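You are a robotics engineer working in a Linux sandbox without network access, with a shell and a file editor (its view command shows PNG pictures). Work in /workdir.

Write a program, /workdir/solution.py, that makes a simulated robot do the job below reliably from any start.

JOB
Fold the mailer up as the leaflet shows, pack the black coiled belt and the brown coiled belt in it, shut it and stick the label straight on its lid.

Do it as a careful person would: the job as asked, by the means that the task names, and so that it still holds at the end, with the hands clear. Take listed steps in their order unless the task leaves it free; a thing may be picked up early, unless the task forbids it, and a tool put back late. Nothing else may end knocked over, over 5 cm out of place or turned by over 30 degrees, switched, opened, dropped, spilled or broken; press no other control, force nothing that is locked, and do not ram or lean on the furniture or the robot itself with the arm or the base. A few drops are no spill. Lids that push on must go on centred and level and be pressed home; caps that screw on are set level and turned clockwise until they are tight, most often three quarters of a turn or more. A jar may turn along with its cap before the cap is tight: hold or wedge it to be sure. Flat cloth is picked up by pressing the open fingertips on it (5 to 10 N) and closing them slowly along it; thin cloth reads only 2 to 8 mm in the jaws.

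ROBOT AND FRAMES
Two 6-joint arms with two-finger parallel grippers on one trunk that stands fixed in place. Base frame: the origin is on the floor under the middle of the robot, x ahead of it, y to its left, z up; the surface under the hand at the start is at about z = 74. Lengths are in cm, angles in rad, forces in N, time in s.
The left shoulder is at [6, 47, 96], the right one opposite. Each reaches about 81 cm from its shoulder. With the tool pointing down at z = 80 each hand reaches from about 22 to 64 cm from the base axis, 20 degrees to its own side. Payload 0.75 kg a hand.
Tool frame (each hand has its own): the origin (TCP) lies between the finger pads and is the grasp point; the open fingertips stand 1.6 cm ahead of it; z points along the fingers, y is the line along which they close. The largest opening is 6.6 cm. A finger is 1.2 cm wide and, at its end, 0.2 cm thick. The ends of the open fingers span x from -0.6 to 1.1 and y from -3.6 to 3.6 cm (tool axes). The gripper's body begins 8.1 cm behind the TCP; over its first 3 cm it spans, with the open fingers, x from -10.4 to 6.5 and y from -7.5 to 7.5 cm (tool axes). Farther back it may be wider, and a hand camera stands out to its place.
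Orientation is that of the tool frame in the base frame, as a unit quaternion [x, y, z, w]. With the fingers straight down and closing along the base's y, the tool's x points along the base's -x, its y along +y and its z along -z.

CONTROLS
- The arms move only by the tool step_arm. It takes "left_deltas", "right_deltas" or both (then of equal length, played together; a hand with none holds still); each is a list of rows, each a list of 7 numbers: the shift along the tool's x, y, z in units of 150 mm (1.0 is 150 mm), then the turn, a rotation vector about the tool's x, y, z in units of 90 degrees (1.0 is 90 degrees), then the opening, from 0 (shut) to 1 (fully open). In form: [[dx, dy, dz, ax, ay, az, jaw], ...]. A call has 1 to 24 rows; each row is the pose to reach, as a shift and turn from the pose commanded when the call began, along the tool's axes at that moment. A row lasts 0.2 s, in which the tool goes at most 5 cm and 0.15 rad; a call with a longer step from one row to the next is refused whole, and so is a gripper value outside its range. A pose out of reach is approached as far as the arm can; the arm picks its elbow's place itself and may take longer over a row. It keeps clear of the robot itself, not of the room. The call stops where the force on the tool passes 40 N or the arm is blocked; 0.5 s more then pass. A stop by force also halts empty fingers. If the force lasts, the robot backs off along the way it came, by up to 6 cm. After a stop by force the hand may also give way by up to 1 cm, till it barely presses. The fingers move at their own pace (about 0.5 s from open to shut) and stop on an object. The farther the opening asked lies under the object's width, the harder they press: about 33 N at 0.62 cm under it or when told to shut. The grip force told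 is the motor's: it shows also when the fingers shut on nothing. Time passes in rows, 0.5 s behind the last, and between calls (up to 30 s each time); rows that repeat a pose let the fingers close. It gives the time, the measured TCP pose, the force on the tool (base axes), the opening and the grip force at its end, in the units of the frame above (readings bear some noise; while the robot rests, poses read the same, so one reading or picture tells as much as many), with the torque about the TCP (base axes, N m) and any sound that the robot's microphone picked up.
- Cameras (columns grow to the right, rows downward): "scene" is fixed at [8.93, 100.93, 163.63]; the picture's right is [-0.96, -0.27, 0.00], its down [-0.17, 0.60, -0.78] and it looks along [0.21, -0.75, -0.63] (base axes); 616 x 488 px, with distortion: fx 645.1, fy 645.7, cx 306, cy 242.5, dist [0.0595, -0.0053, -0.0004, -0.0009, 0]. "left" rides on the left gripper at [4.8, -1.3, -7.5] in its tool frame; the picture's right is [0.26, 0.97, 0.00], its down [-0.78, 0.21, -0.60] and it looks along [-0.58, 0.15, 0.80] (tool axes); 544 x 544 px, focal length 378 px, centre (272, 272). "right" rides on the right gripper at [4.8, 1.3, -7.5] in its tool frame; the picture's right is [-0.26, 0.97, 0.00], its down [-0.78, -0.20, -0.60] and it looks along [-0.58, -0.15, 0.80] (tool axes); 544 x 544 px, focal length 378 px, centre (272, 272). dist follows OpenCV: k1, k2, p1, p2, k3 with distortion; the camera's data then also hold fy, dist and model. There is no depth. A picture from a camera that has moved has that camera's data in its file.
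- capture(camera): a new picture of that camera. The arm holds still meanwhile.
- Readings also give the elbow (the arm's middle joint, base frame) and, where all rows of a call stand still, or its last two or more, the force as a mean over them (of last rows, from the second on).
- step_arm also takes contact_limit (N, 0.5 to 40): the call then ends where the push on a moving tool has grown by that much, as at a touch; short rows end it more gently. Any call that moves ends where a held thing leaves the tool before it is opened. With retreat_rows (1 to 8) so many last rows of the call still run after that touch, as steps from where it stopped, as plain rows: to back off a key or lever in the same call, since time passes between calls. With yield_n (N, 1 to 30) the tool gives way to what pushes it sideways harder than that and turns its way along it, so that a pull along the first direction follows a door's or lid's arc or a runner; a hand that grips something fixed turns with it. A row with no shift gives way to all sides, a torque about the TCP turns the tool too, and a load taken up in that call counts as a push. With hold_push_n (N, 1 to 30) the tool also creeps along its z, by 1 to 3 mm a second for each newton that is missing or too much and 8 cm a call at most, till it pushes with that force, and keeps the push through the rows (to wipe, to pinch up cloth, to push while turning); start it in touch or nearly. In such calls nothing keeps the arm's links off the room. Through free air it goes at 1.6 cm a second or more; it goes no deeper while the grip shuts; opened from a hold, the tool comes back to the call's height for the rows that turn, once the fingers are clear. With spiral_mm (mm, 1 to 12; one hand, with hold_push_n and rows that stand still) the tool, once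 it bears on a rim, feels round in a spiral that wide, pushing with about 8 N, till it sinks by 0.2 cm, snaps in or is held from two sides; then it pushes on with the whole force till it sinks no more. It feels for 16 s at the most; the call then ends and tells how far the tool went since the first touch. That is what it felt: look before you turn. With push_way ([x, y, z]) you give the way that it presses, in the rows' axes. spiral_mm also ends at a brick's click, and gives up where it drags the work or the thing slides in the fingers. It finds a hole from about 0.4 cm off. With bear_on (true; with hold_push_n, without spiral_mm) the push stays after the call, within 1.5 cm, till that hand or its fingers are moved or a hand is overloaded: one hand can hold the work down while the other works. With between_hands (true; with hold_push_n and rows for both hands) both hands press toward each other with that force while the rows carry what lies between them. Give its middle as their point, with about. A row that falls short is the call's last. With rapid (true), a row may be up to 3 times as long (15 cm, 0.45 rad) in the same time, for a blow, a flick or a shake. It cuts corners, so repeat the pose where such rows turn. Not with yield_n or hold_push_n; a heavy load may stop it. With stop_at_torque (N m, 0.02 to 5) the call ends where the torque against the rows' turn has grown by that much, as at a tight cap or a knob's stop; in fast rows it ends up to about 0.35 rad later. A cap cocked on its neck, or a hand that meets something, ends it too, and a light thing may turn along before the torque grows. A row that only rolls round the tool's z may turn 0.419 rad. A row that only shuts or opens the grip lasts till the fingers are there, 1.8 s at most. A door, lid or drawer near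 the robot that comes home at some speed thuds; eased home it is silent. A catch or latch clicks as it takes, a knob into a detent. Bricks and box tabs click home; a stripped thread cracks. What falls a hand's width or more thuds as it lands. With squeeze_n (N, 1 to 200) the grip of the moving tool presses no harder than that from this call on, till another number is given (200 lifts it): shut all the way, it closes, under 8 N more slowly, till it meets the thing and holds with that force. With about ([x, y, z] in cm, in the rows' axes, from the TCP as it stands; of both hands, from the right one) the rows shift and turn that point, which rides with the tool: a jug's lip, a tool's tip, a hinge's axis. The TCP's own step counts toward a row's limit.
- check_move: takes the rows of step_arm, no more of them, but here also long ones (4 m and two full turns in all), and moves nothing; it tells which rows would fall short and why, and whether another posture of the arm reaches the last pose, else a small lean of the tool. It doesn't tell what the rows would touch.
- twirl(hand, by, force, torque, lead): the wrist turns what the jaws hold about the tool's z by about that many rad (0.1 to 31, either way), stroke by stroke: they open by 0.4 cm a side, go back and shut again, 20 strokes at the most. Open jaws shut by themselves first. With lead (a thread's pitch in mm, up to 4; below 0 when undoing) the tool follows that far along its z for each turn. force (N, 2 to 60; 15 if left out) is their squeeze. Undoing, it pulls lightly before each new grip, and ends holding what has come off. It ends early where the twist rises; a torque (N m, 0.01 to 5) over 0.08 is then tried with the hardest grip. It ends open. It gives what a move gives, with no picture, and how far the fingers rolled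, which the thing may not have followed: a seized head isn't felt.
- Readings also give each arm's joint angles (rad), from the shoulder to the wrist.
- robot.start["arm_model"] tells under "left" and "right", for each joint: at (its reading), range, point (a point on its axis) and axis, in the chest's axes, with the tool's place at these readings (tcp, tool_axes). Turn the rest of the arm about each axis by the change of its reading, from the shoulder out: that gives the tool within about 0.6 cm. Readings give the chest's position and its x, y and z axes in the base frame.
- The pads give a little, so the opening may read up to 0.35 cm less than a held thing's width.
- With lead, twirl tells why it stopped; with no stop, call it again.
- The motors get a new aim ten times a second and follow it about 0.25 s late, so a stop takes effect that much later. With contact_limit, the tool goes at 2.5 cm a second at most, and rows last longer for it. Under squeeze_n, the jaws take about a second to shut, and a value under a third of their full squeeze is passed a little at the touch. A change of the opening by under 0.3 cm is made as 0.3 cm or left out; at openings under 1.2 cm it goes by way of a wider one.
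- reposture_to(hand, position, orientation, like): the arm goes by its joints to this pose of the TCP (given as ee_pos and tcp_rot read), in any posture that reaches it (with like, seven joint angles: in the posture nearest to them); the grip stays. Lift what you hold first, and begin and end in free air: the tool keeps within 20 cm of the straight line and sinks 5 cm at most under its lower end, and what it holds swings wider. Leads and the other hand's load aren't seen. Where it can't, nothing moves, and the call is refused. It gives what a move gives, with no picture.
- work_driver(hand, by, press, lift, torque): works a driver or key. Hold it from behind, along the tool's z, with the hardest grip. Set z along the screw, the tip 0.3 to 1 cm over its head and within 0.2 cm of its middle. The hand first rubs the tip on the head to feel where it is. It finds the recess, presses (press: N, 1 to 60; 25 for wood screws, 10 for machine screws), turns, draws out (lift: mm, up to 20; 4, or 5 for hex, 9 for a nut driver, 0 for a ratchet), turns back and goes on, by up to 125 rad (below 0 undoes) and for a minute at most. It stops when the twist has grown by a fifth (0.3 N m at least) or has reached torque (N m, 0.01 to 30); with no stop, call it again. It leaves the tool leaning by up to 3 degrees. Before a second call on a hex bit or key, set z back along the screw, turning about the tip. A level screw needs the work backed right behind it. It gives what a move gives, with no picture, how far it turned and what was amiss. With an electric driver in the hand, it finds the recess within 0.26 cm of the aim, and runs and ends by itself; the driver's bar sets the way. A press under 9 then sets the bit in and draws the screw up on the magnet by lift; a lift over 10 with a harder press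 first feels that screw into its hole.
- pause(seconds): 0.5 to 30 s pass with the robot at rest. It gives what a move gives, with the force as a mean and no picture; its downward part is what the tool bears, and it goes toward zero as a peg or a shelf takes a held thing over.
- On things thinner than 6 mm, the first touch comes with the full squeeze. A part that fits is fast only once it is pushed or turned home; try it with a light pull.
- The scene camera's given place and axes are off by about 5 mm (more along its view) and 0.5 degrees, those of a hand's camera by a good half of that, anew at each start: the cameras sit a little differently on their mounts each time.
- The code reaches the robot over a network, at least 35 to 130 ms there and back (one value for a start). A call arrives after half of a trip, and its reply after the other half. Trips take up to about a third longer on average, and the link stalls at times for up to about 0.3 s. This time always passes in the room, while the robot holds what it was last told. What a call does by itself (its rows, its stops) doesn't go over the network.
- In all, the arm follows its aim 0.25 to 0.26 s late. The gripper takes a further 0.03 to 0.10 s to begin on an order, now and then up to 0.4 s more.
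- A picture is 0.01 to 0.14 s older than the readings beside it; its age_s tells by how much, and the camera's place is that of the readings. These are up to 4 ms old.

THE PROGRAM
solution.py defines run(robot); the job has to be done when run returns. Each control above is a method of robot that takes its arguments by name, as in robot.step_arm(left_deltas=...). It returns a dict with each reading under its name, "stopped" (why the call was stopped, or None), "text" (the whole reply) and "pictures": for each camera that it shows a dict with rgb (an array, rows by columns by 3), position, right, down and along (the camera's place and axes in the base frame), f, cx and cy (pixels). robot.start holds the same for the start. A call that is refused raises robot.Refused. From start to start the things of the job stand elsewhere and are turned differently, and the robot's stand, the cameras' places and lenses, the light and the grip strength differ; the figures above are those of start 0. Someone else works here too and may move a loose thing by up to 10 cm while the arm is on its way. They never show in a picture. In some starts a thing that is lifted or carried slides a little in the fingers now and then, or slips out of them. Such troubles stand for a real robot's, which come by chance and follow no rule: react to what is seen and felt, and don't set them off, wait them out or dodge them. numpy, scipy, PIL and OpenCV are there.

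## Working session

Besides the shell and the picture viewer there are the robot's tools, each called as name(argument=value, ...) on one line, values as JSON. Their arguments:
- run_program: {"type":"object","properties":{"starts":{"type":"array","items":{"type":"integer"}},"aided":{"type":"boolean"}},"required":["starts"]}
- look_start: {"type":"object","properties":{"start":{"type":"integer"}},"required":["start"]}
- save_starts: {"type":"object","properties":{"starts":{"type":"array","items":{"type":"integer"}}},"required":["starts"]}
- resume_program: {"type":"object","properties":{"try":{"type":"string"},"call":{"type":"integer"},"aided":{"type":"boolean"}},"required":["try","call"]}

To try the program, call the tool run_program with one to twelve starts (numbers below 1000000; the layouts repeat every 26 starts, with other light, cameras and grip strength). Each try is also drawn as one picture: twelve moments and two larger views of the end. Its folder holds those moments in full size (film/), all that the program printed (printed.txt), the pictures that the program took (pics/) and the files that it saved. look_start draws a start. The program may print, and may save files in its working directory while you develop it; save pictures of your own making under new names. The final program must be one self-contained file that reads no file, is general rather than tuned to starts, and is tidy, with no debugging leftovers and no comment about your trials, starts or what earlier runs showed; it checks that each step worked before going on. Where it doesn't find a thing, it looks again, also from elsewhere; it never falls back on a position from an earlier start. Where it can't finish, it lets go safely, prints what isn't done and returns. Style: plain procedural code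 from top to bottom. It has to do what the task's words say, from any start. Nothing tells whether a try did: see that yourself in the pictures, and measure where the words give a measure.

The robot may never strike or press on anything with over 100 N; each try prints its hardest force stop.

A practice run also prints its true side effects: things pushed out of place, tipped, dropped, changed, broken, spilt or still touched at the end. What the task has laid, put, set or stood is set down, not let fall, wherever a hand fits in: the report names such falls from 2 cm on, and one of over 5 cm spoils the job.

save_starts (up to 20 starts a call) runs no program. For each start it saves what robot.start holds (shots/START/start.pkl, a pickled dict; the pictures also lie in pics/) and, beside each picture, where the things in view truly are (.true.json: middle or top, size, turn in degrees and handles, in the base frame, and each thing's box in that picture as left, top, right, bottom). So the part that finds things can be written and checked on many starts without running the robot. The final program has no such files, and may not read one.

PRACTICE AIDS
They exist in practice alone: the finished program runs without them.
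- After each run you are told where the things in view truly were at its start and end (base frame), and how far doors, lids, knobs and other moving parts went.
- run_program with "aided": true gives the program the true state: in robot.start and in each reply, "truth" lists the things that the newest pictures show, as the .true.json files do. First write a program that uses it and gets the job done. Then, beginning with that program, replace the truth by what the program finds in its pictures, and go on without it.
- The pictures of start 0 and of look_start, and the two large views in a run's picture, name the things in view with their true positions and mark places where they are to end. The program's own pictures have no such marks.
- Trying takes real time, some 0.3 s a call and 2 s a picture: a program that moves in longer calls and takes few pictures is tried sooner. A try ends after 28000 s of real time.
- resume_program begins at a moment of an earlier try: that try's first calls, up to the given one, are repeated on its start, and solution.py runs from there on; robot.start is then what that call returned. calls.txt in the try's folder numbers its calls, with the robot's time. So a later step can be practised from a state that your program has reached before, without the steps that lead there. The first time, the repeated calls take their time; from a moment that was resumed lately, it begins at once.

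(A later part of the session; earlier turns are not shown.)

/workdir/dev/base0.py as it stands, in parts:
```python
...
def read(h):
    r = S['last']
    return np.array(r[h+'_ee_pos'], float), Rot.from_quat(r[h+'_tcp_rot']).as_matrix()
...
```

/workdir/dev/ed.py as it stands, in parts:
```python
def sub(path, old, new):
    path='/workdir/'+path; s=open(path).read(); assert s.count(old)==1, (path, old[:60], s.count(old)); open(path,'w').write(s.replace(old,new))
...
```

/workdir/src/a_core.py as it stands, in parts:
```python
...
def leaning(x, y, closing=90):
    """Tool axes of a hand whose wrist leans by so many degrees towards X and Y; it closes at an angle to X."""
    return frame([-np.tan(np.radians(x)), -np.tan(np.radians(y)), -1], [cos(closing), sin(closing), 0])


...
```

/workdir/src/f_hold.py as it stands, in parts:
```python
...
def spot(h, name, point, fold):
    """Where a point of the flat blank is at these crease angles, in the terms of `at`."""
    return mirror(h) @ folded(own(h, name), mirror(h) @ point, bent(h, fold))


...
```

```bash
cd /workdir; cat src/g_fold.py
```

```text
# ---------------------------------------------------------------- the long walls

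def ear_grip(h, x, slant):
    return pinched(h, 'back ear', [x, 10.05, CARD / 2], frame([-sin(slant), -cos(slant), 0], -Z))


def hold_back_wall(h):
    hold(h, [7.6, 3, CARD], leaning(0, 30, 0), 28)


def pick_up_back_wall(h):
    """Get the flat back ear between the fingers and lift the wall by it."""
    if angle(h, 'back ear') < 8:
        pry(h, [7.6, 8.48], Y, 4.57, 1, 45, 12 + 2 * S['effort'])
    scoop(h, [7.4, 8.48], Y, 4.57, 1, 35, 3.0, side=-35)
    expect(h, {'back ear': 55})
    move(step=1.2, rest=2, **{h: ear_grip(h, 7.4, 35)({})})
    S[h]['holds'] = 'pinch'
    release(OTHER[h])
    park(OTHER[h])
    bend(h, [{'back': 45, 'back ear': 32}, {'back': 75, 'back ear': 18}], ear_grip(h, 7.4, 35))


def crease_back_wall(h):
    """Bend the wall so far that it stays half up, which leaves room for a hand over the floor."""
    bend(h, [{'back': 104, 'back ear': 13}], ear_grip(h, 7.4, 35))
    wait(10)
    bend(h, [{'back': 64, 'back ear': 25}], ear_grip(h, 7.4, 35))
    let_go(h, 0.6)
    expect(h, {'back': 54, 'back ear': 32})


def raise_back_wall():
    h = 'left'
    if 'rehearsal' not in S or S['rehearsal']['sliding']:
        h = min(HANDS, key=lambda h: best_place([(hold_back_wall, OTHER[h]), (pick_up_back_wall, h)])[0] - 0.5 * SIDE[h])
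    make_room((hold_back_wall, OTHER[h]), (pick_up_back_wall, h))
    hold_back_wall(OTHER[h])
    pick_up_back_wall(h)
    make_room((crease_back_wall, h), rounds=1)
    crease_back_wall(h)
    observe(h)


def hold_for_front_wall(h):
    hold(h, [3.5, 7, CARD], leaning(0, 38, 40), 28)


def pry_front_wall(h):
    pry(h, [-5.15, -2.6], -X, 5.85, -1, 66, 18 + S['effort'])
    expect(h, {'front': 25})


def overfold_front_wall(h):
    """Push the wall far past upright, so that it springs back to upright."""
    R, rest = pitched(-X, 20, -1, -8), angle(h, 'front')

    def pushing(fold, force=1):
        a = fold['front']
        point = spot(h, 'front', [-5.15 - np.interp(a, [8, 30, 60], [5.6, 5.0, 4.5]), -2.2, -0.1], fold)
        return at(h, point, R, 0.5, -1, force * a / 25 * axes(h, 'front', fold)[:, 2])
    if rest < 40:
        level = touch_down(h, [-11.9, -2.2, 0], R, 0.5, -1)
        move(step=0.4, **{h: at(h, [-10.8, -2.2, level], R, 0.5, -1, -3 * Z)})
    else:
        travel(h, drawn_back(pushing({'front': rest - 20}), 3))
    expect(h, {'front': 8 if rest < 40 else rest - 20})
    bend(h, [{'front': a} for a in (30, 60, 90, 150 + 2 * S['effort']) if a > rest - 20], pushing, step=0.8)
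    wait(10)
    bend(h, [{'front': 100}, {'front': 74}], lambda fold: pushing(fold, 0))
    expect(h, {'front': 86})
    lift_off(h, 4)


def stand_front_wall(h):
    do(h, hold_for_front_wall, pry_front_wall, lambda: angle(h, 'front') > 7)
    do(h, hold_for_front_wall, overfold_front_wall, lambda: angle(h, 'front') > 78)
    release(OTHER[h])


def overfold_back_wall(h):
    grip = ear_grip(h, 8.4, 30)
    pinch(h, grip({}), 0.45, 5.5)
    halfway = {'back': 120, 'back ear': -45}
    bend(h, [{'back': 90, 'back ear': -12}, halfway, {'back': 154 + 3 * S['effort'], 'back ear': -68}], grip)
    wait(10)
    bend(h, [halfway, {'back': 88, 'back ear': -15}], grip)
    let_go(h, 0.3)
    expect(h, {'back': 82, 'back ear': -8})


def hold_side_flap(h):
    hold(h, [0, 17, CARD], leaning(-8, 25, 90), 24)


def stand_back_wall(h):
    do(h, hold_side_flap, overfold_back_wall, lambda: angle(h, 'back') > 75)
    release(OTHER[h])


# ---------------------------------------------------------------- the side walls

def fold_ear(h, wall):
    name, out = wall + ' ear', 1 if wall == 'back' else -1

    def pushing(fold):
        a = fold[name]
        point = [out * np.interp(a, [30, 120], [6.3, 7.0]), np.interp(a, [0, 90], [12.1, 11.8]), -0.6]
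        R = leaning(np.interp(a, [60, 120], [-4, -17 * out]), 48, 35)
        return at(h, spot(h, name, point, fold) + np.clip(a / 150, 0, 0.5) * Z, R)
    start = {name: angle(h, name) - 18}
    behind = pushing(start)._replace(p=pushing(start).p + out * box_axes()[:, 0])
    travel(h, drawn_back(behind, 5))
    move(**{h: behind})
    expect(h, start)
    bend(h, [{name: 60}, {name: 160 + 3 * S['effort']}], pushing, step=1)
    wait(8)
    bend(h, [{name: 72}], pushing)
    expect(h, {name: 88})
    let_go(h, 0.0)


def fold_ears(h):
    for wall in ('back', 'front'):
        if angle(h, wall + ' ear') < 76:
            fold_ear(h, wall)


def right_front_wall(h):
    def pushing(fold):
        return at(h, spot(h, 'front', [-8.6, 7.2, -0.5], fold), leaning(-12, 50, 35))
    start = {'front': angle(h, 'front') - 14}
    travel(h, drawn_back(pushing(start), 5))
    move(**{h: pushing(start)})
    expect(h, start)
    bend(h, [{'front': 99}], pushing, step=0.6)
    wait(3 + 8 * S['effort'])
    bend(h, [{'front': 70}], pushing)
    expect(h, {'front': 86})
    let_go(h, 0.0, 8)


def right_back_wall(h):
    def pushing(fold, aside=0):
        return at(h, spot(h, 'wing', [17.5, 10.3 + aside, -0.5], fold), leaning(15, 35, 105))
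    start = {'back': angle(h, 'back') - 9}
    travel(h, pushing(start, 5))
    move(**{h: pushing(start)})
    expect(h, start)
    bend(h, [{'back': 94, 'lid': 10}], pushing, step=0.8)
    wait(10 + 6 * S['effort'])
    bend(h, [{'back': 76, 'lid': 0}], pushing)
    move(**{h: pushing({}, 6)})
    expect(h, {'back': 84})


def lift_side_wall(h):
    """Pry the flat side flap up by its end and lift it so that its creases stay bent."""
    def lifting(fold):
        d = np.interp(fold['outer'] + fold['top'], [40, 100], [3.4, 1.4])
        return at(h, spot(h, 'inner', [-2.2, 15.4 + d, -0.1], fold), pitched(Y, 40, 1, fold['outer'] / 7), 1.0, 1,
                  np.interp(fold['top'], [10, 30], [0, 5]) * axes(h, 'inner', fold)[:, 2])
    if spot(h, 'inner', [0, 20.8, 0], {})[2] < 1.5:
        pry(h, [-2.2, 15.4], Y, 5.4, 1, 50, 15 + S['effort'])
    scoop(h, [-2.2, 15.4], Y, 5.4, 1, 40, 2.0)
    expect(h, {'outer': 0, 'top': 0, 'inner': 50})
    bend(h, [{'outer': 40, 'top': 8, 'inner': 20}, {'outer': 90, 'top': 15, 'inner': 22}, {'top': 45, 'inner': 28},
             {'top': 88, 'inner': 30}], lifting, step=1)
    wait(5)
    bend(h, [{'outer': 85, 'top': 50, 'inner': 15}, {'outer': 35, 'top': 40, 'inner': 10}], lifting)
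    let_go(h, 1.0, 7)
    expect(h, {'outer': 48, 'top': 55, 'inner': 15})


def roll_side_wall(h):
    """Roll the flap over the ears with one finger, and close the other on the outer wall once it is below its top.

    A flap that is curled already gives that finger no hold, so the outer one shoves it upright first.
    """
    R = leaning(-8, 0, -90)

    def rolling(fold, beyond=GAP):
        facing = fold['outer'] + fold['top'] + fold['inner']
        point = spot(h, 'inner', [-1, 15.4 + np.interp(facing, [140, 203, 230], [2.6, 3.2, 3.9]), -0.1], fold)
        return at(h, point, R, min(1, (8.8 + beyond - point[1]) / GAP), 1, np.interp(facing, [170, 200], [0, -3]) * Z)

    def shoving(y):
        return at(h, [-1, y, 3.6], leaning(-8, 42, -90), 0.97, -1)
    first = {'outer': angle(h, 'outer') - 12, 'top': angle(h, 'top'), 'inner': angle(h, 'inner')}
    over = {'outer': 91, 'top': 88, 'inner': 24}
    if first['top'] + first['inner'] > 92:
        travel(h, drawn_back(shoving(13), 5))
        move(step=0.6, rest=1, **{h: [shoving(13), shoving(9.1), rolling(over, 0.4)]})
        expect(h, over)
    else:
        travel(h, rolling(first)._replace(p=rolling(first).p + 1.5 * SIDE[h] * box_axes()[:, 1]))
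        expect(h, first)
        bend(h, [{'outer': 92, 'top': 65, 'inner': 22}, over], rolling, step=1)
        if tip(h, 1)[2] > 5.4:
            move(**{h: S[h]['goal']._replace(push=-7 * Z)})
        move(step=0.4, rest=1, **{h: [rolling(over, beyond) for beyond in (2.5, 1.8, 1.1, 0.4)]})
    note('closed', tip(h, 1))
    bend(h, [{'outer': 90, 'top': 86, 'inner': 76}], lambda fold: rolling(fold, 0.4), step=1)
    expect(h, {'top': 90, 'inner': 90})
    latch_side_wall(h, R)
    let_go(h, 0.4, 7)


def latch_side_wall(h, R):
    """Squeeze the double wall and draw it down till its tab clicks."""
    def astride(z, jaw=0.0, push=0):
        return at(h, [-1, 8.48 - 0.85 * jaw, z], R, jaw, push=-push * Z)
    clicks = S['clicks']
    for level in (2.3, 1.8, 1.4):
        move(step=0.4, rest=2, **{h: [astride(level - 0.2, 0.33), astride(level + 0.2)]})
        note('squeezed', gap(h), tip(h))
        if gap(h) < 1.15 or 'rehearsal' in S:
            break
    for squeeze in (9, 18, 28, 32) if 0.6 < gap(h) < 1.15 and tip(h)[2] < 4 else ():
        move(rest=4, options=dict(squeeze_n=squeeze), **{h: astride(level + 0.2)})
        move(step=0.25, **{h: [astride(z, push=5 + 0.6 * squeeze) for z in (level, level - 0.6)]})
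        note('drawn', gap(h), tip(h))
        move(options=dict(squeeze_n=200), **{h: [astride(level - 0.4, 0.2), astride(level + 0.2, 0.2)]})
        if S['clicks'] > clicks:
            return S['locked'].add(h)


def press_side_wall(h):
    R, clicks = leaning(-8, 0, -45), S['clicks']
    travel(h, at(h, [-1, 8.35, 9], R))
    move(step=0.5, **{h: [at(h, [-1, 8.35, 6.3], R), at(h, [-1, 8.35, 6.2], R, push=-(26 + 3 * S['effort']) * Z)]})
    lift_off(h)
    if S['clicks'] > clicks or S['effort'] > 1 or 'rehearsal' in S:
        S['locked'].add(h)


def side_stands(h):
    return angle(h, 'outer') > 80 and angle(h, 'top') + angle(h, 'inner') > 165


def hold_for_side(h):
    if h in S['locked']:
        grip_side_wall(h)
    else:
        hold(h, [-0.8, 7, CARD], leaning(-10, 42, 103), 26)


def right_long_walls(h):
    """A side only locks over ears whose walls stand nearly upright."""
    for name, step in (('front', right_front_wall), ('back', right_back_wall)):
        do(h, hold_for_side, step, lambda: S['locked'] or angle(h, name) > 82.5 - S['effort'])


def build_side(h):
    if OTHER[h] in S['locked']:
        take_over(OTHER[h])
    if not side_stands(h):
        do(h, hold_for_side, fold_ears, lambda: min(angle(h, 'front ear'), angle(h, 'back ear')) > 75)
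        right_long_walls(h)
        do(h, hold_for_side, lift_side_wall, lambda: angle(h, 'outer') > 35 and angle(h, 'top') > 33,
           roll_side_wall, press_side_wall)
        right_long_walls(h)
        do(h, hold_for_side, roll_side_wall, lambda: side_stands(h))
    do(h, hold_for_side, press_side_wall, lambda: h in S['locked'] and side_stands(h))


# ---------------------------------------------------------------- the lid's flaps

def fold_tuck_flap(h):
    """Bend the flap so that it rests short of square and will spring against the front wall."""
    grip = pinched(h, 'tuck', [23.2, 4.9, CARD / 2], frame([-sin(20), -cos(20), 0], Z))
    pinch(h, grip({}), 0.6, 5.5)
    bend(h, [{'tuck': 60, 'lid': -8}, {'tuck': 120 + 5 * S['effort'], 'lid': -15}], grip)
    wait(5)
    bend(h, [{'tuck': 70, 'lid': -5}], grip)
    let_go(h, 0.4, 6)


def fold_wing(h):
    def pushing(fold):
        a = fold['wing']
        point = [15.6, np.interp(a, [40, 100], [11.8, 11.4]), np.interp(a, [0, 40, 130], [-0.6, 0, -0.5])]
        lid = angle(h, 'lid') + 6 * cos(a) * np.clip(a / 30, 0, 1)
        return at(h, spot(h, 'wing', point, {**fold, 'lid': lid}), leaning(np.interp(a, [30, 130], [5, -22]), 55, 35),
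                  push=np.interp(a, [0, 30], [0, 3]) * axes(h, 'wing', fold)[:, 2])
    start = {'wing': angle(h, 'wing') - 20}
    travel(h, drawn_back(pushing(start), 4))
    move(**{h: pushing(start)})
    expect(h, start)
    bend(h, [{'wing': 60}, {'wing': 165 + 3 * S['effort']}], pushing, step=1)
    wait(8)
    bend(h, [{'wing': 70}], pushing)
    expect(h, {'wing': 96})
    let_go(h, 0.0)


def fold_lid_flaps(h):
    take_over(OTHER[h])
    do(h, grip_side_wall, fold_tuck_flap, lambda: angle(h, 'tuck') > 52)
    do(h, grip_side_wall, fold_wing, lambda: angle(h, 'wing') > 86)
```

```bash
cd /workdir; cat > tmp/e1.py <<'EOF'
exec(open('dev/ed.py').read())
p='src/g_fold.py'
sub(p,"spot(h, 'front', [-8.6, 7.2, -0.5], fold), leaning(-12, 50, 35))","spot(h, 'front', [-8.6, 3, -0.5], fold), leaning(-20, 10, 90))")
sub(p,"spot(h, 'wing', [17.5, 10.3 + aside, -0.5], fold), leaning(15, 35, 105))","spot(h, 'wing', [17.3, 10.8 + aside, -0.5], fold), leaning(0, 48, 105))")
sub(p,"leaning(-8, 42, -90), 0.97, -1)","leaning(-18, 42, -90), 0.97, -1)")
EOF
python3 tmp/e1.py; cat src/a_core.py src/f_hold.py
```

```text
"""Fold a roll-end mailer, pack two coiled belts in it, shut it and label it.

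Lengths are in cm.  The box frame has its origin on the table under the middle of the
mailer's floor, X towards the lid, Y to the left and Z up.
"""
import copy
import re
from collections import namedtuple

import cv2
import numpy as np
from scipy.ndimage import distance_transform_edt, map_coordinates
from scipy.optimize import least_squares, minimize
from scipy.spatial import cKDTree
from scipy.spatial.transform import Rotation

HANDS = ('left', 'right')
SIDE = {'left': 1, 'right': -1}
OTHER = {'left': 'right', 'right': 'left'}
TABLE = 74.0
X, Y, Z = np.eye(3)
S = {}
# A hand's true place and axes, its opening, and the force that it is to exert (base frame).
Pose = namedtuple('Pose', 'p R jaw push', defaults=[np.zeros(3)])


class Trouble(Exception):
    """A step did not work out."""


# ---------------------------------------------------------------- geometry

def unit(v):
    v = np.asarray(v, float)
    return v / np.linalg.norm(v)


def rot(axis, a):
    c, s = np.cos(a), np.sin(a)
    return np.array([[[1, 0, 0], [0, c, -s], [0, s, c]],
                     [[c, 0, s], [0, 1, 0], [-s, 0, c]],
                     [[c, -s, 0], [s, c, 0], [0, 0, 1]]][axis], float)


def turn(v):
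    return cv2.Rodrigues(np.asarray(v, float))[0]


def turn_of(R):
    return Rotation.from_matrix(R).as_rotvec()


def frame(z, y):
    """Tool axes with the fingers along z that close as nearly along y as can be."""
    z = unit(z)
    y = unit(np.asarray(y, float) - z * np.dot(y, z))
    return np.column_stack([np.cross(y, z), y, z])


def wrap(a):
    return (a + np.pi) % (2 * np.pi) - np.pi


def sin(deg):
    return np.sin(np.radians(deg))


def cos(deg):
    return np.cos(np.radians(deg))


DOWN = frame([0, 0, -1], [0, 1, 0])

# ---------------------------------------------------------------- arm model

UPPER, FORE, WRIST, KINK = 30.594, 30.0, 19.97, 0.1974
STIFFNESS = 100 * np.array([95, 300, 300, 70, 80, 80.0])
GAP = 6.59
TIP_X, TIP_Z = 0.31, 1.65


def shoulder(h):
    return np.array([6.0, 47.0 * SIDE[h], 96.0])


def forward(h, q):
    """TCP and tool axes at these joint angles."""
    waist = rot(2, q[0])
    fore = waist @ rot(1, q[1] + q[2])
    R = fore @ rot(2, q[3]) @ rot(1, q[4]) @ rot(2, q[5])
    upper = waist @ rot(1, q[1] + KINK)
    return shoulder(h) + UPPER * upper[:, 2] + FORE * fore[:, 2] + WRIST * R[:, 2], R


def inverse(h, p, R):
    """Joint angles (first axis) for a pose or an array of poses, elbow up and wrist bent forward."""
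    x, y, z = np.moveaxis(p - WRIST * R[..., 2] - shoulder(h), -1, 0)
    d = np.clip(np.sqrt(x * x + y * y + z * z), 1, UPPER + FORE - 1e-3)
    q0 = np.arctan2(y, x)
    q1 = np.arctan2(np.hypot(x, y), z) - KINK - np.arccos((UPPER ** 2 + d * d - FORE ** 2) / (2 * UPPER * d))
    q2 = np.pi + KINK - np.arccos((UPPER ** 2 + FORE ** 2 - d * d) / (2 * UPPER * FORE))
    E = np.moveaxis(np.broadcast_to(R, (*x.shape, 3, 3)), (-2, -1), (0, 1))
    out, side = np.cos(q0) * E[0] + np.sin(q0) * E[1], np.cos(q0) * E[1] - np.sin(q0) * E[0]
    under, along = np.cos(q1 + q2) * out - np.sin(q1 + q2) * E[2], np.sin(q1 + q2) * out + np.cos(q1 + q2) * E[2]
    return np.array([q0, q1, q2, np.arctan2(side[2], under[2]), np.arccos(np.clip(along[2], -1, 1)),
                     np.arctan2(along[1], -along[0])])


def slack(h, p, R):
    """How far a pose lies inside what the arm does well; below 0 it lies outside."""
    q = inverse(h, p, R)
    reach = np.linalg.norm(p - WRIST * R[..., 2] - shoulder(h), axis=-1)
    return np.min([(59.6 - reach) / 10, 1.15 - q[1], 2.95 - q[2], 2.6 - abs(q[3]), q[4] - 0.15, 2.1 - q[4],
                   2.95 - abs(q[5])], 0)


def joint_error(cal, q):
    """True joint angles minus their readings."""
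    e = cal[:6].copy()
    e[1] += cal[12] * (np.sin(q[1] + KINK) - 0.7)
    e[2] += cal[13] * (np.sin(q[1] + q[2]) - 0.9)
    return e


def read_pose(h):
    r = S['reply']
    return np.array(r[h + '_ee_pos'], float), Rotation.from_quat(r[h + '_tcp_rot']).as_matrix()


def read_joints(h):
    return inverse(h, *read_pose(h))


def true_pose(h):
    """Where the hand really is, by the calibrated model."""
    if 'rehearsal' in S:
        return S[h]['goal'][:2]
    q = read_joints(h)
    return forward(h, q + joint_error(S[h]['cal'], q))


# ---------------------------------------------------------------- moving

def begin(robot):
    S.clear()
    S.update(robot=robot, reply=robot.start, fold=dict.fromkeys(PANELS, 0.0), white={}, belts={}, inside={},
             locked=set(), tries={}, laid=False, stuck=False, clicks=0, effort=0)
    for h in HANDS:
        S[h] = dict(cal=np.zeros(14), goal=Pose(None, None, 1.0), holds=None)
        resync(h)


def resync(h):
    """At the start and after a stop the robot aims at where the hand is."""
    arm = S[h]
    arm.update(sent=read_pose(h), q=read_joints(h), way=np.zeros(6), goal=Pose(*true_pose(h), arm['goal'].jaw),
               adrift=False)


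def anchor(h):
    """After a row that fell short the robot's aim is not known exactly: give it anew, as a whole pose."""
    p, R = S[h]['sent']
    try:
        S['reply'] = S['robot'].reposture_to(hand=h, position=p.tolist(), like=S['reply'][h + '_joint angles'],
                                             orientation=Rotation.from_matrix(R).as_quat().tolist())
    except S['robot'].Refused:
        return
    S[h]['adrift'] = False
    for hand in HANDS if S['reply']['stopped'] else ():
        resync(hand)


def command_for(h, pose):
    """What to ask for so that the hand truly gets to a pose and pushes there, for all friction and sag."""
    arm = S[h]
    q = inverse(h, pose.p, pose.R)
    q = q - joint_error(arm['cal'], q - arm['cal'][:6])
    if np.any(pose.push):
        ends = [p + TIP_Z * R[:, 2] for p, R in (forward(h, q + d) for d in 1e-4 * np.eye(7, 6))]
        q = q + (np.array(ends[:6]) - ends[6]) @ pose.push / 1e-4 / STIFFNESS
    arm['way'] = np.clip(arm['way'] + wrap(q - arm['q']) / 0.0015, -1, 1)
    arm['q'] = q
    load = np.sin(q[1] + KINK) + 0.6 * np.sin(q[1] + q[2])
    friction = np.array([2.7, 4.5 + 7 * load, 7.2, 2, 2.5, 2]) / 1000
    return forward(h, q + friction * arm['way'] - [0, (13 * load - 8.5) / 1000, 0, 0, 0, 0])


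def between(a, b, t):
    return Pose(a.p + (b.p - a.p) * t, a.R @ turn(turn_of(a.R.T @ b.R) * t), a.jaw + (b.jaw - a.jaw) * t,
                a.push + (b.push - a.push) * t)


def rows_for(a, b, step):
    length, push = np.linalg.norm(b.p - a.p), np.linalg.norm(b.push - a.push)
    return max(1, int(np.ceil(max(length / step, length / 4.2 + push / 4, abs(b.jaw - a.jaw) / 0.5,
                                  np.linalg.norm(turn_of(a.R.T @ b.R)) / min(0.11, 0.1 * step)))))


def send(paths, options):
    """Play lists of up to 24 poses, one a row.  Returns why they were cut short, if so, and the rows played."""
    commands, rows = {}, {}
    for h, path in paths.items():
        p0, R0 = S[h]['sent']
        commands[h] = [command_for(h, pose) for pose in path]
        rows[h + '_deltas'] = [[*(R0.T @ (p - p0) / 15), *(turn_of(R0.T @ R) / (np.pi / 2)),
                                float(np.clip(pose.jaw, 0, 1))] for (p, R), pose in zip(commands[h], path)]
    reply = S['reply'] = S['robot'].step_arm(**rows, **options)
    S['clicks'] += 'click' in str(reply.get('heard'))
    short = {key.split()[0]: str(reply[key]) for key in reply if 'out of reach' in key}
    cut = reply['stopped'] or ' '.join(short.values())
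    row = re.search(r'row (\d+)', cut)
    played = min(int(row.group(1)), len(path)) if row else len(path)
    for h in paths:
        S[h].update(sent=commands[h][played - 1], goal=paths[h][played - 1], adrift=S[h]['adrift'] or h in short)
    for h in HANDS:
        if reply['stopped']:
            resync(h)
        elif S[h]['adrift'] and not cut and not S[h]['holds'] and not np.any(S[h]['goal'].push):
            anchor(h)
    return cut, played


def move(step=3.0, rest=0, options=None, tries=4, **ways):
    """Lead one hand or both through poses, by at most `step` cm a row, and stay for `rest` rows."""
    ways = {h: way if isinstance(way, list) else [way] for h, way in ways.items()}
    legs = max(len(way) for way in ways.values())
    ways = {h: [S[h]['goal']] + way + [way[-1]] * (legs - len(way)) for h, way in ways.items()}
    paths = {h: [] for h in ways}
    for k in range(legs):
        n = max(rows_for(way[k], way[k + 1], step) for way in ways.values())
        for h, way in ways.items():
            paths[h] += [between(way[k], way[k + 1], (i + 1) / n) for i in range(n)]
    for h, path in paths.items():
        path += [path[-1]] * rest
    if 'rehearsal' in S:
        for h, path in paths.items():
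            S['rehearsal'][h] += path
            S[h]['goal'] = path[-1]
        return
    for first in range(0, len(path), 24):
        idle = {h: S[h]['goal'] for h in HANDS if h not in paths and np.any(S[h]['goal'].push)}
        cut, played = send({h: path[first:first + 24] for h, path in paths.items()}, options or {})
        if cut:
            return go_on(cut, {h: path[first + played - 1:] for h, path in paths.items()}, idle, step, options, tries - 1)


def go_on(cut, paths, idle, step, options, tries):
    """A stop takes the push off a resting hand too: put it back, and carry on if the cause is harmless."""
    if not tries:
        raise Trouble(cut)
    stopped = S['reply']['stopped']
    overloaded = [h for h in idle if stopped and f'({h} hand)' in stopped and 'force' in stopped]
    if stopped and idle:
        move(tries=tries, **{h: goal._replace(push=goal.push * (0.8 if h in overloaded else 1)) for h, goal in idle.items()})
    if stopped and not overloaded and 'left the tool' not in stopped:
        raise Trouble(cut)
    if any(float(by) > 1.5 for by in re.findall(r'short by ([\d.]+) cm', cut)):
        raise Trouble(cut)
    if all(len(path) > 1 for path in paths.values()):
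        move(step, 0, options, tries, **{h: path[1:] for h, path in paths.items()})


def wait(seconds):
    if 'rehearsal' not in S:
        S['reply'] = S['robot'].pause(seconds=seconds)


def gap(h):
    return S['reply'][h + '_finger_gap']


# ---------------------------------------------------------------- the box frame

def box_axes():
    return rot(2, S['box'][2])


def to_base(point):
    return np.array([*S['box'][:2], TABLE]) + box_axes() @ np.asarray(point, float)


def to_box(point):
    return (np.asarray(point, float) - [*S['box'][:2], TABLE]) @ box_axes()


def tip_in_tool(jaw, finger):
    return np.array([TIP_X, finger * jaw * GAP / 2, TIP_Z])


def mirror(h):
    return np.diag([1.0, SIDE[h], 1.0])


def at(h, point, R, jaw=0.0, finger=0, push=(0, 0, 0)):
    """The pose that puts a fingertip (0: the middle of both) at a point of the box frame.

    All is given as for the left hand, and is mirrored for the right one.
    """
    M = mirror(h)
    R = box_axes() @ M @ R @ M
    return Pose(to_base(M @ point) - R @ tip_in_tool(jaw, SIDE[h] * finger), R, jaw, box_axes() @ M @ push)


def tip(h, finger=0):
    """Where a fingertip is now, in the terms of `at`."""
    p, R = true_pose(h)
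    return mirror(h) @ to_box(p + R @ tip_in_tool(S[h]['goal'].jaw, SIDE[h] * finger))


def leaning(x, y, closing=90):
    """Tool axes of a hand whose wrist leans by so many degrees towards X and Y; it closes at an angle to X."""
    return frame([-np.tan(np.radians(x)), -np.tan(np.radians(y)), -1], [cos(closing), sin(closing), 0])


# ---------------------------------------------------------------- the mailer's panels

CARD = 0.28


def both_sides(half):
    return half + [(x, -y) for x, y in half[::-1]]


def panel_table():
    """For each panel: its parent, a point of its crease, the way it points when flat, and its outline."""
    ear = [(5.5, 8.48), (5.5, 12.7), (5.9, 13.05), (9.25, 13.05), (10.63, 10.7), (10.78, 8.48)]
    wing = [(11.25, 7.7), (11.65, 9.2), (12.25, 10.1), (13.0, 10.9), (14.1, 11.75), (15.4, 12.55), (18.4, 12.55),
            (20.05, 7.7)]
    tuck = [(20.97, 7.2), (24.2, 7.2), (25.0, 7.0), (25.6, 6.55), (26.0, 5.9), (26.1, 5.3)]
    table = {'floor': (None, 0, Z, both_sides([(-5.15, 8.82), (5.15, 8.82)])),
             'front': ('floor', 5.15, -X, both_sides([(-11.0, 1.05), (-11.0, 8.48), (-5.15, 8.48)])),
             'back': ('floor', 5.15, X, both_sides([(5.15, 8.48), (11.06, 8.48)])),
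             'lid': ('back', 11.06, X, both_sides([(11.06, 7.7), (20.97, 7.7)])),
             'tuck': ('lid', 20.97, X, both_sides(tuck))}
    for h, s in SIDE.items():
        for name, parent, crease, outline in (
                ('front ear', 'front', 8.48, [(-x, y) for x, y in ear]), ('back ear', 'back', 8.48, ear),
                ('wing', 'lid', 7.7, wing),
                ('outer', 'floor', 8.82, [(-5.25, 8.82), (-5.25, 14.73), (5.25, 14.73), (5.25, 8.82)]),
                ('top', h + ' outer', 14.73, [(-4.85, 14.73), (-4.85, 15.4), (4.85, 15.4), (4.85, 14.73)]),
                ('inner', h + ' top', 15.4, [(-4.85, 15.4), (-4.55, 20.8), (4.55, 20.8), (4.85, 15.4)])):
            table[h + ' ' + name] = (parent, crease, s * Y, [(x, s * y) for x, y in outline])
    return table


PANELS = panel_table()


def panel_pose(name, fold):
    """The turn and shift that take a panel from where it lay flat to where the creases' angles put it."""
    parent, crease, way, _ = PANELS[name]
    if parent is None:
        return np.eye(3), np.zeros(3)
    R, t = panel_pose(parent, fold)
    hinge, bend = crease * way + CARD / 2 * Z, turn(np.radians(fold.get(name, 0)) * np.cross(way, Z))
    return R @ bend, R @ (hinge - bend @ hinge) + t


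def folded(name, points, fold):
    R, t = panel_pose(name, fold)
    return np.asarray(points, float) @ R.T + t


# ---------------------------------------------------------------- holding the mailer

def raised(pose, by):
    return pose._replace(p=pose.p + by * Z, push=np.zeros(3))


def drawn_back(pose, by):
    return pose._replace(p=pose.p - by * pose.R[:, 2], push=np.zeros(3))


def touch_down(h, point, R, jaw, finger=0):
    """Set a fingertip on the surface at a point; returns the height at which it reads there."""
    level = np.array(point, float) + (0.48 * abs(R[2, 0]) + 0.28 * abs(R[2, 1])) * Z
    travel(h, at(h, level + 3 * Z, R, jaw, finger))
    move(**{h: at(h, level + 1.2 * Z, R, jaw, finger)})
    lag = tip(h, finger)[2] - level[2] - 1.2
    for depth in (0.3, 0.6, 0.9):
        move(step=0.4, **{h: at(h, level - (depth + lag) * Z, R, jaw, finger)})
        if tip(h, finger)[2] > level[2] - depth + 0.12 or 'rehearsal' in S:
            break
    note('touch', lag, depth, tip(h, finger)[2] - level[2]) if depth > 0.3 else 0
    return tip(h, finger)[2]


def hold(h, point, R, force, jaw=0.0):
    """Press the mailer on the table with the fingertips."""
    if not S[h]['holds']:
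        level = touch_down(h, point, R, jaw)
        move(**{h: at(h, [*point[:2], level], R, jaw, push=-force * Z)})
        S[h]['holds'] = 'press'


def lift_off(h, height=3.0):
    goal, S[h]['holds'] = S[h]['goal'], None
    move(**{h: [raised(goal, 0), raised(goal, 1), raised(goal, height)]})


def pinch(h, pose, jaw, run):
    """Come along the fingers to a pose, with them so far open, and shut them."""
    travel(h, drawn_back(pose._replace(jaw=jaw), run))
    move(step=1.2, rest=2, **{h: [pose._replace(jaw=jaw), pose]})
    S[h]['holds'] = 'pinch'


def let_go(h, jaw, run=5):
    goal, S[h]['holds'] = drawn_back(S[h]['goal'], 0), None
    move(**{h: [goal, goal._replace(jaw=jaw), goal._replace(jaw=jaw), drawn_back(goal._replace(jaw=jaw), run)]})


def grip_side_wall(h):
    """Hold the mailer by a finished side wall."""
    if S[h]['holds'] != 'pinch':
        pinch(h, at(h, [-1.3, 8.48, 4.5], leaning(-44, 0)), 0.5, 6)
        move(**{h: S[h]['goal']._replace(push=-20 * Z)})


def release(h):
    if S[h]['holds'] == 'pinch':
        let_go(h, 0.5, 6)
    elif S[h]['holds'] == 'belt':
        put_back_belt(h)
    elif S[h]['holds'] == 'press':
        lift_off(h)


# ---------------------------------------------------------------- shifting the mailer

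def sliding_push(h, a, b):
    """The push of a fingertip that slides the mailer from a to b; an arm that draws in needs more of it."""
    way = (b - a) / max(1, np.linalg.norm(b - a))
    return (0.3 * way - Z) * (17 - 4 * way @ unit((a - shoulder(h)) * [1, 1, 0]))


def carry(place):
    """Take the mailer along with the hands that hold it."""
    boxes, ways = np.linspace(S['box'], place, 7), {}
    for h in HANDS:
        if S[h]['holds']:
            goal = S[h]['goal']
            points = carried(goal.p[None], boxes)[:, 0]
            push = sliding_push(h, points[0], points[-1]) * (S[h]['holds'] == 'press')
            ways[h] = [Pose(p, rot(2, box[2] - boxes[0, 2]) @ goal.R, goal.jaw, push) for p, box in zip(points, boxes)]
            if S[h]['holds'] == 'pinch':
                ways[h].append(ways[h][-1]._replace(push=goal.push))
    S['box'] = place
    move(step=0.9, **ways)


def drag(place):
    """Slide and turn the mailer with a fingertip of each hand pressed on its flat parts, if there is room for them."""
    for h in HANDS:
        release(h)
        park(h)
    path, card = np.linspace(S['box'], place, 7), mailer_points()
    walls = cKDTree(card[card[:, 2] > TABLE + 1])

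    def cost(h, point, R):
        pose = at(h, point, R)
        points = hand_points(pose)[::2]
        return (strain_at(h, [pose, raised(pose, 4)], path).max() + cramp(hand_gap(carried(points, path)).min(), 2)
                + cramp(walls.query(points, distance_upper_bound=2)[0].min(), 2) + 0.3 * (R[2, 2] + 1) + 1 / point[1]
                + cramp((SIDE[h] * to_box(points)[:, 1]).min(), 1.5))
    grips = {h: min(((h, [x, y, CARD], leaning(ahead, aside, closing))
                     for x in (-3, 0, 3) for y in (6.5, 12, 18)[:3 if angle(h, 'outer') + angle(h, 'inner') < 10 else 1]
                     for ahead in (-25, -8, 10) for aside in (0, 15, 30) for closing in range(-135, 181, 45)),
                    key=lambda grip: cost(*grip)) for h in HANDS}
    note('drag', *[(grip[1][:2], round(cost(*grip), 1)) for grip in grips.values()])
    if max(cost(*grip) for grip in grips.values()) > 8:
        return False
    for grip in grips.values():
        hold(*grip, 15)
    carry(place)
    for _ in range(3):
        lags = {h: (S[h]['goal'].p - true_pose(h)[0]) * [1, 1, 0] for h in HANDS}
        if max(map(np.linalg.norm, lags.values())) > 0.45:
            move(rest=1, **{h: S[h]['goal']._replace(push=S[h]['goal'].push + 2 * lags[h].clip(-1, 1)) for h in HANDS})
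    note('lags', *[to_box(S[h]['goal'].p) - to_box(true_pose(h)[0]) for h in HANDS], *[S[h]['goal'].push for h in HANDS])
    for h in HANDS:
        lift_off(h, 4)
    park('right')
    return True


def make_room(*steps, rounds=3):
    """Shift the mailer, if need be, to where some steps can be done."""
    if 'rehearsal' in S and not S['rehearsal']['sliding']:
        return
    for _ in range(rounds):
        place = best_place(steps, [(fold_the_rest if S['locked'] else fold_first_corner,)])[1]
        if place is S['box']:
            return
        holder = next((h for h in HANDS if S[h]['holds'] == 'pinch'), None)
        if 'rehearsal' in S:
            for S['box'] in np.linspace(S['box'], place, 7):
                S['rehearsal']['card'].append(mailer_points())
            return
        if holder:
            park(OTHER[holder])
            carry(place)
        elif not drag(place):
            return
        observe(OTHER[holder or 'right'])


def take_over(h):
    """Let this hand alone hold the mailer, by its side wall."""
    if S[h]['holds'] != 'pinch':
        make_room((release, OTHER[h]), (grip_side_wall, h))
        release(OTHER[h])
        grip_side_wall(h)
        observe(OTHER[h])


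# ---------------------------------------------------------------- bending panels

def own(h, name):
    """A panel's full name; of a pair, the one on this hand's side is meant."""
    return name if name in PANELS else h + ' ' + name


def angle(h, name):
    return S['fold'][own(h, name)]


def bent(h, fold):
    return {**S['fold'], **{own(h, name): a for name, a in fold.items()}}


def expect(h, fold):
    S['fold'] = bent(h, fold)


def spot(h, name, point, fold):
    """Where a point of the flat blank is at these crease angles, in the terms of `at`."""
    return mirror(h) @ folded(own(h, name), mirror(h) @ point, bent(h, fold))


def axes(h, name, fold):
    """How a panel is turned at these crease angles, in the terms of `at`."""
    return mirror(h) @ panel_pose(own(h, name), bent(h, fold))[0] @ mirror(h)


def bend(h, folds, pose_for, step=1.5):
    """Move the hand as `pose_for` says while the creases go through these angles."""
    way, last = [], {name: angle(h, name) for fold in folds for name in fold}
    for fold in folds:
        stages = [{name: a + u * (fold.get(name, a) - a) for name, a in last.items()} for u in np.arange(1, 7) / 6]
        way, last = way + [pose_for(stage) for stage in stages], stages[-1]
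    expect(h, last)
    move(step=step, **{h: way})


def pinched(h, name, point, R):
    """For `bend`: the shut hand keeps its place and its axes on a panel."""
    return lambda fold: at(h, spot(h, name, point, fold), axes(h, name, fold) @ R)


def pitched(out, pitch, finger, side=0):
    """Tool axes that close along `out` and lean that way, with the given finger as the outer one."""
    along = out * sin(pitch) + Z * cos(pitch)
    return frame(-along * cos(side) - np.cross(Z, out) * sin(side), finger * (out * cos(pitch) - Z * sin(pitch)))


def pry(h, foot, out, reach, finger, top, force):
    """Bend a flat panel up to an angle with a fingertip that presses on its edge, so that it stays a little raised.

    `foot` lies under the crease, and the edge lies `reach` from it along `out`.  The finger pushes towards the
    other hand, which braces itself against it, so that the mailer neither turns nor slides.
    """
    foot, R = np.array([*foot, 0.0]), pitched(out, 9, finger)
    foot = foot + touch_down(h, foot + (reach + 0.8) * out, R, 0.7, finger) * Z
    other = S[OTHER[h]]['goal']
    held, across = mirror(h) @ to_box(other.p + other.R @ tip_in_tool(0, 0)) - foot, np.cross(Z, out)
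    skew = held @ across / (reach - held @ out) * across

    def radial(a):
        return cos(a) * out + sin(a) * Z

    def on_arc(a, r, push=(0, 0, 0)):
        return at(h, foot + r * radial(a), R, 0.7, finger, push)

    def radius():
        d = tip(h, finger) - foot
        return np.hypot(d[2], d @ out)
    braced = other._replace(push=other.push + max(5, force - 9) * box_axes() @ mirror(h) @ (out - skew))
    move(step=0.3, **{h: [on_arc(0, reach - 0.1, f * (skew - out) - 10 * Z) for f in (force / 2, force)],
                      OTHER[h]: [other, braced]})
    edge = radius()
    for a in np.linspace(0, top, int(top / 11) + 1)[1:]:
        push = 3 * radial(a + 90) + force * np.interp(a, [38, 80], [1, 0.45]) * (cos(a) * skew - radial(a))
        move(step=0.25, rest=2, **{h: on_arc(a, edge - 0.1, push)})
        if radius() < reach - 0.8:
            break
    note('pry', edge - reach, a, radius() - edge)
    move(step=1, **{h: [on_arc(a, edge + 0.3), on_arc(a, edge + 1.3), on_arc(35, reach + 2.5)], OTHER[h]: other})


def scoop(h, foot, out, reach, finger, pitch, depth, side=0):
    """Run the outer finger under a lifted edge and raise the panel till it lies on the pad."""
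    foot, R = np.array([*foot, 0.0]), pitched(out, pitch, finger, side)
    level = touch_down(h, foot + (reach + 0.8) * out, R, 1.0, finger)
    along = sin(pitch) * out + cos(pitch) * Z
    way = [at(h, foot + (reach - 0.3) * out + level * Z, R, 1.0, finger, -3 * Z)]
    for a in np.linspace(0, 90 - pitch, 7)[1:]:
        edge = foot + reach * (cos(a) * out + sin(a) * Z) + CARD / 2 * Z
        under = min(depth, (edge[2] - level) / cos(pitch))
        way.append(at(h, edge - under * along - 0.4 * (1 - a / (90 - pitch)) * out, R, 1.0, finger))
    move(step=0.6, **{h: way})


def do(h, holding, step, done, *later):
    """Unless it is done already: make room for a step, do it while the other hand holds, and see that it has worked."""
    S['effort'] = min(S['tries'].get((step.__name__, h), 0), 3)
    if done():
        return
    make_room((holding, OTHER[h]), (step, h), *((step, h) for step in later))
    holding(OTHER[h])
    S['tries'][step.__name__, h] = S['effort'] + 1
    step(h)
    observe(h)
    if not done():
        raise Trouble(step.__name__.replace('_', ' ') + ' did not work')
```

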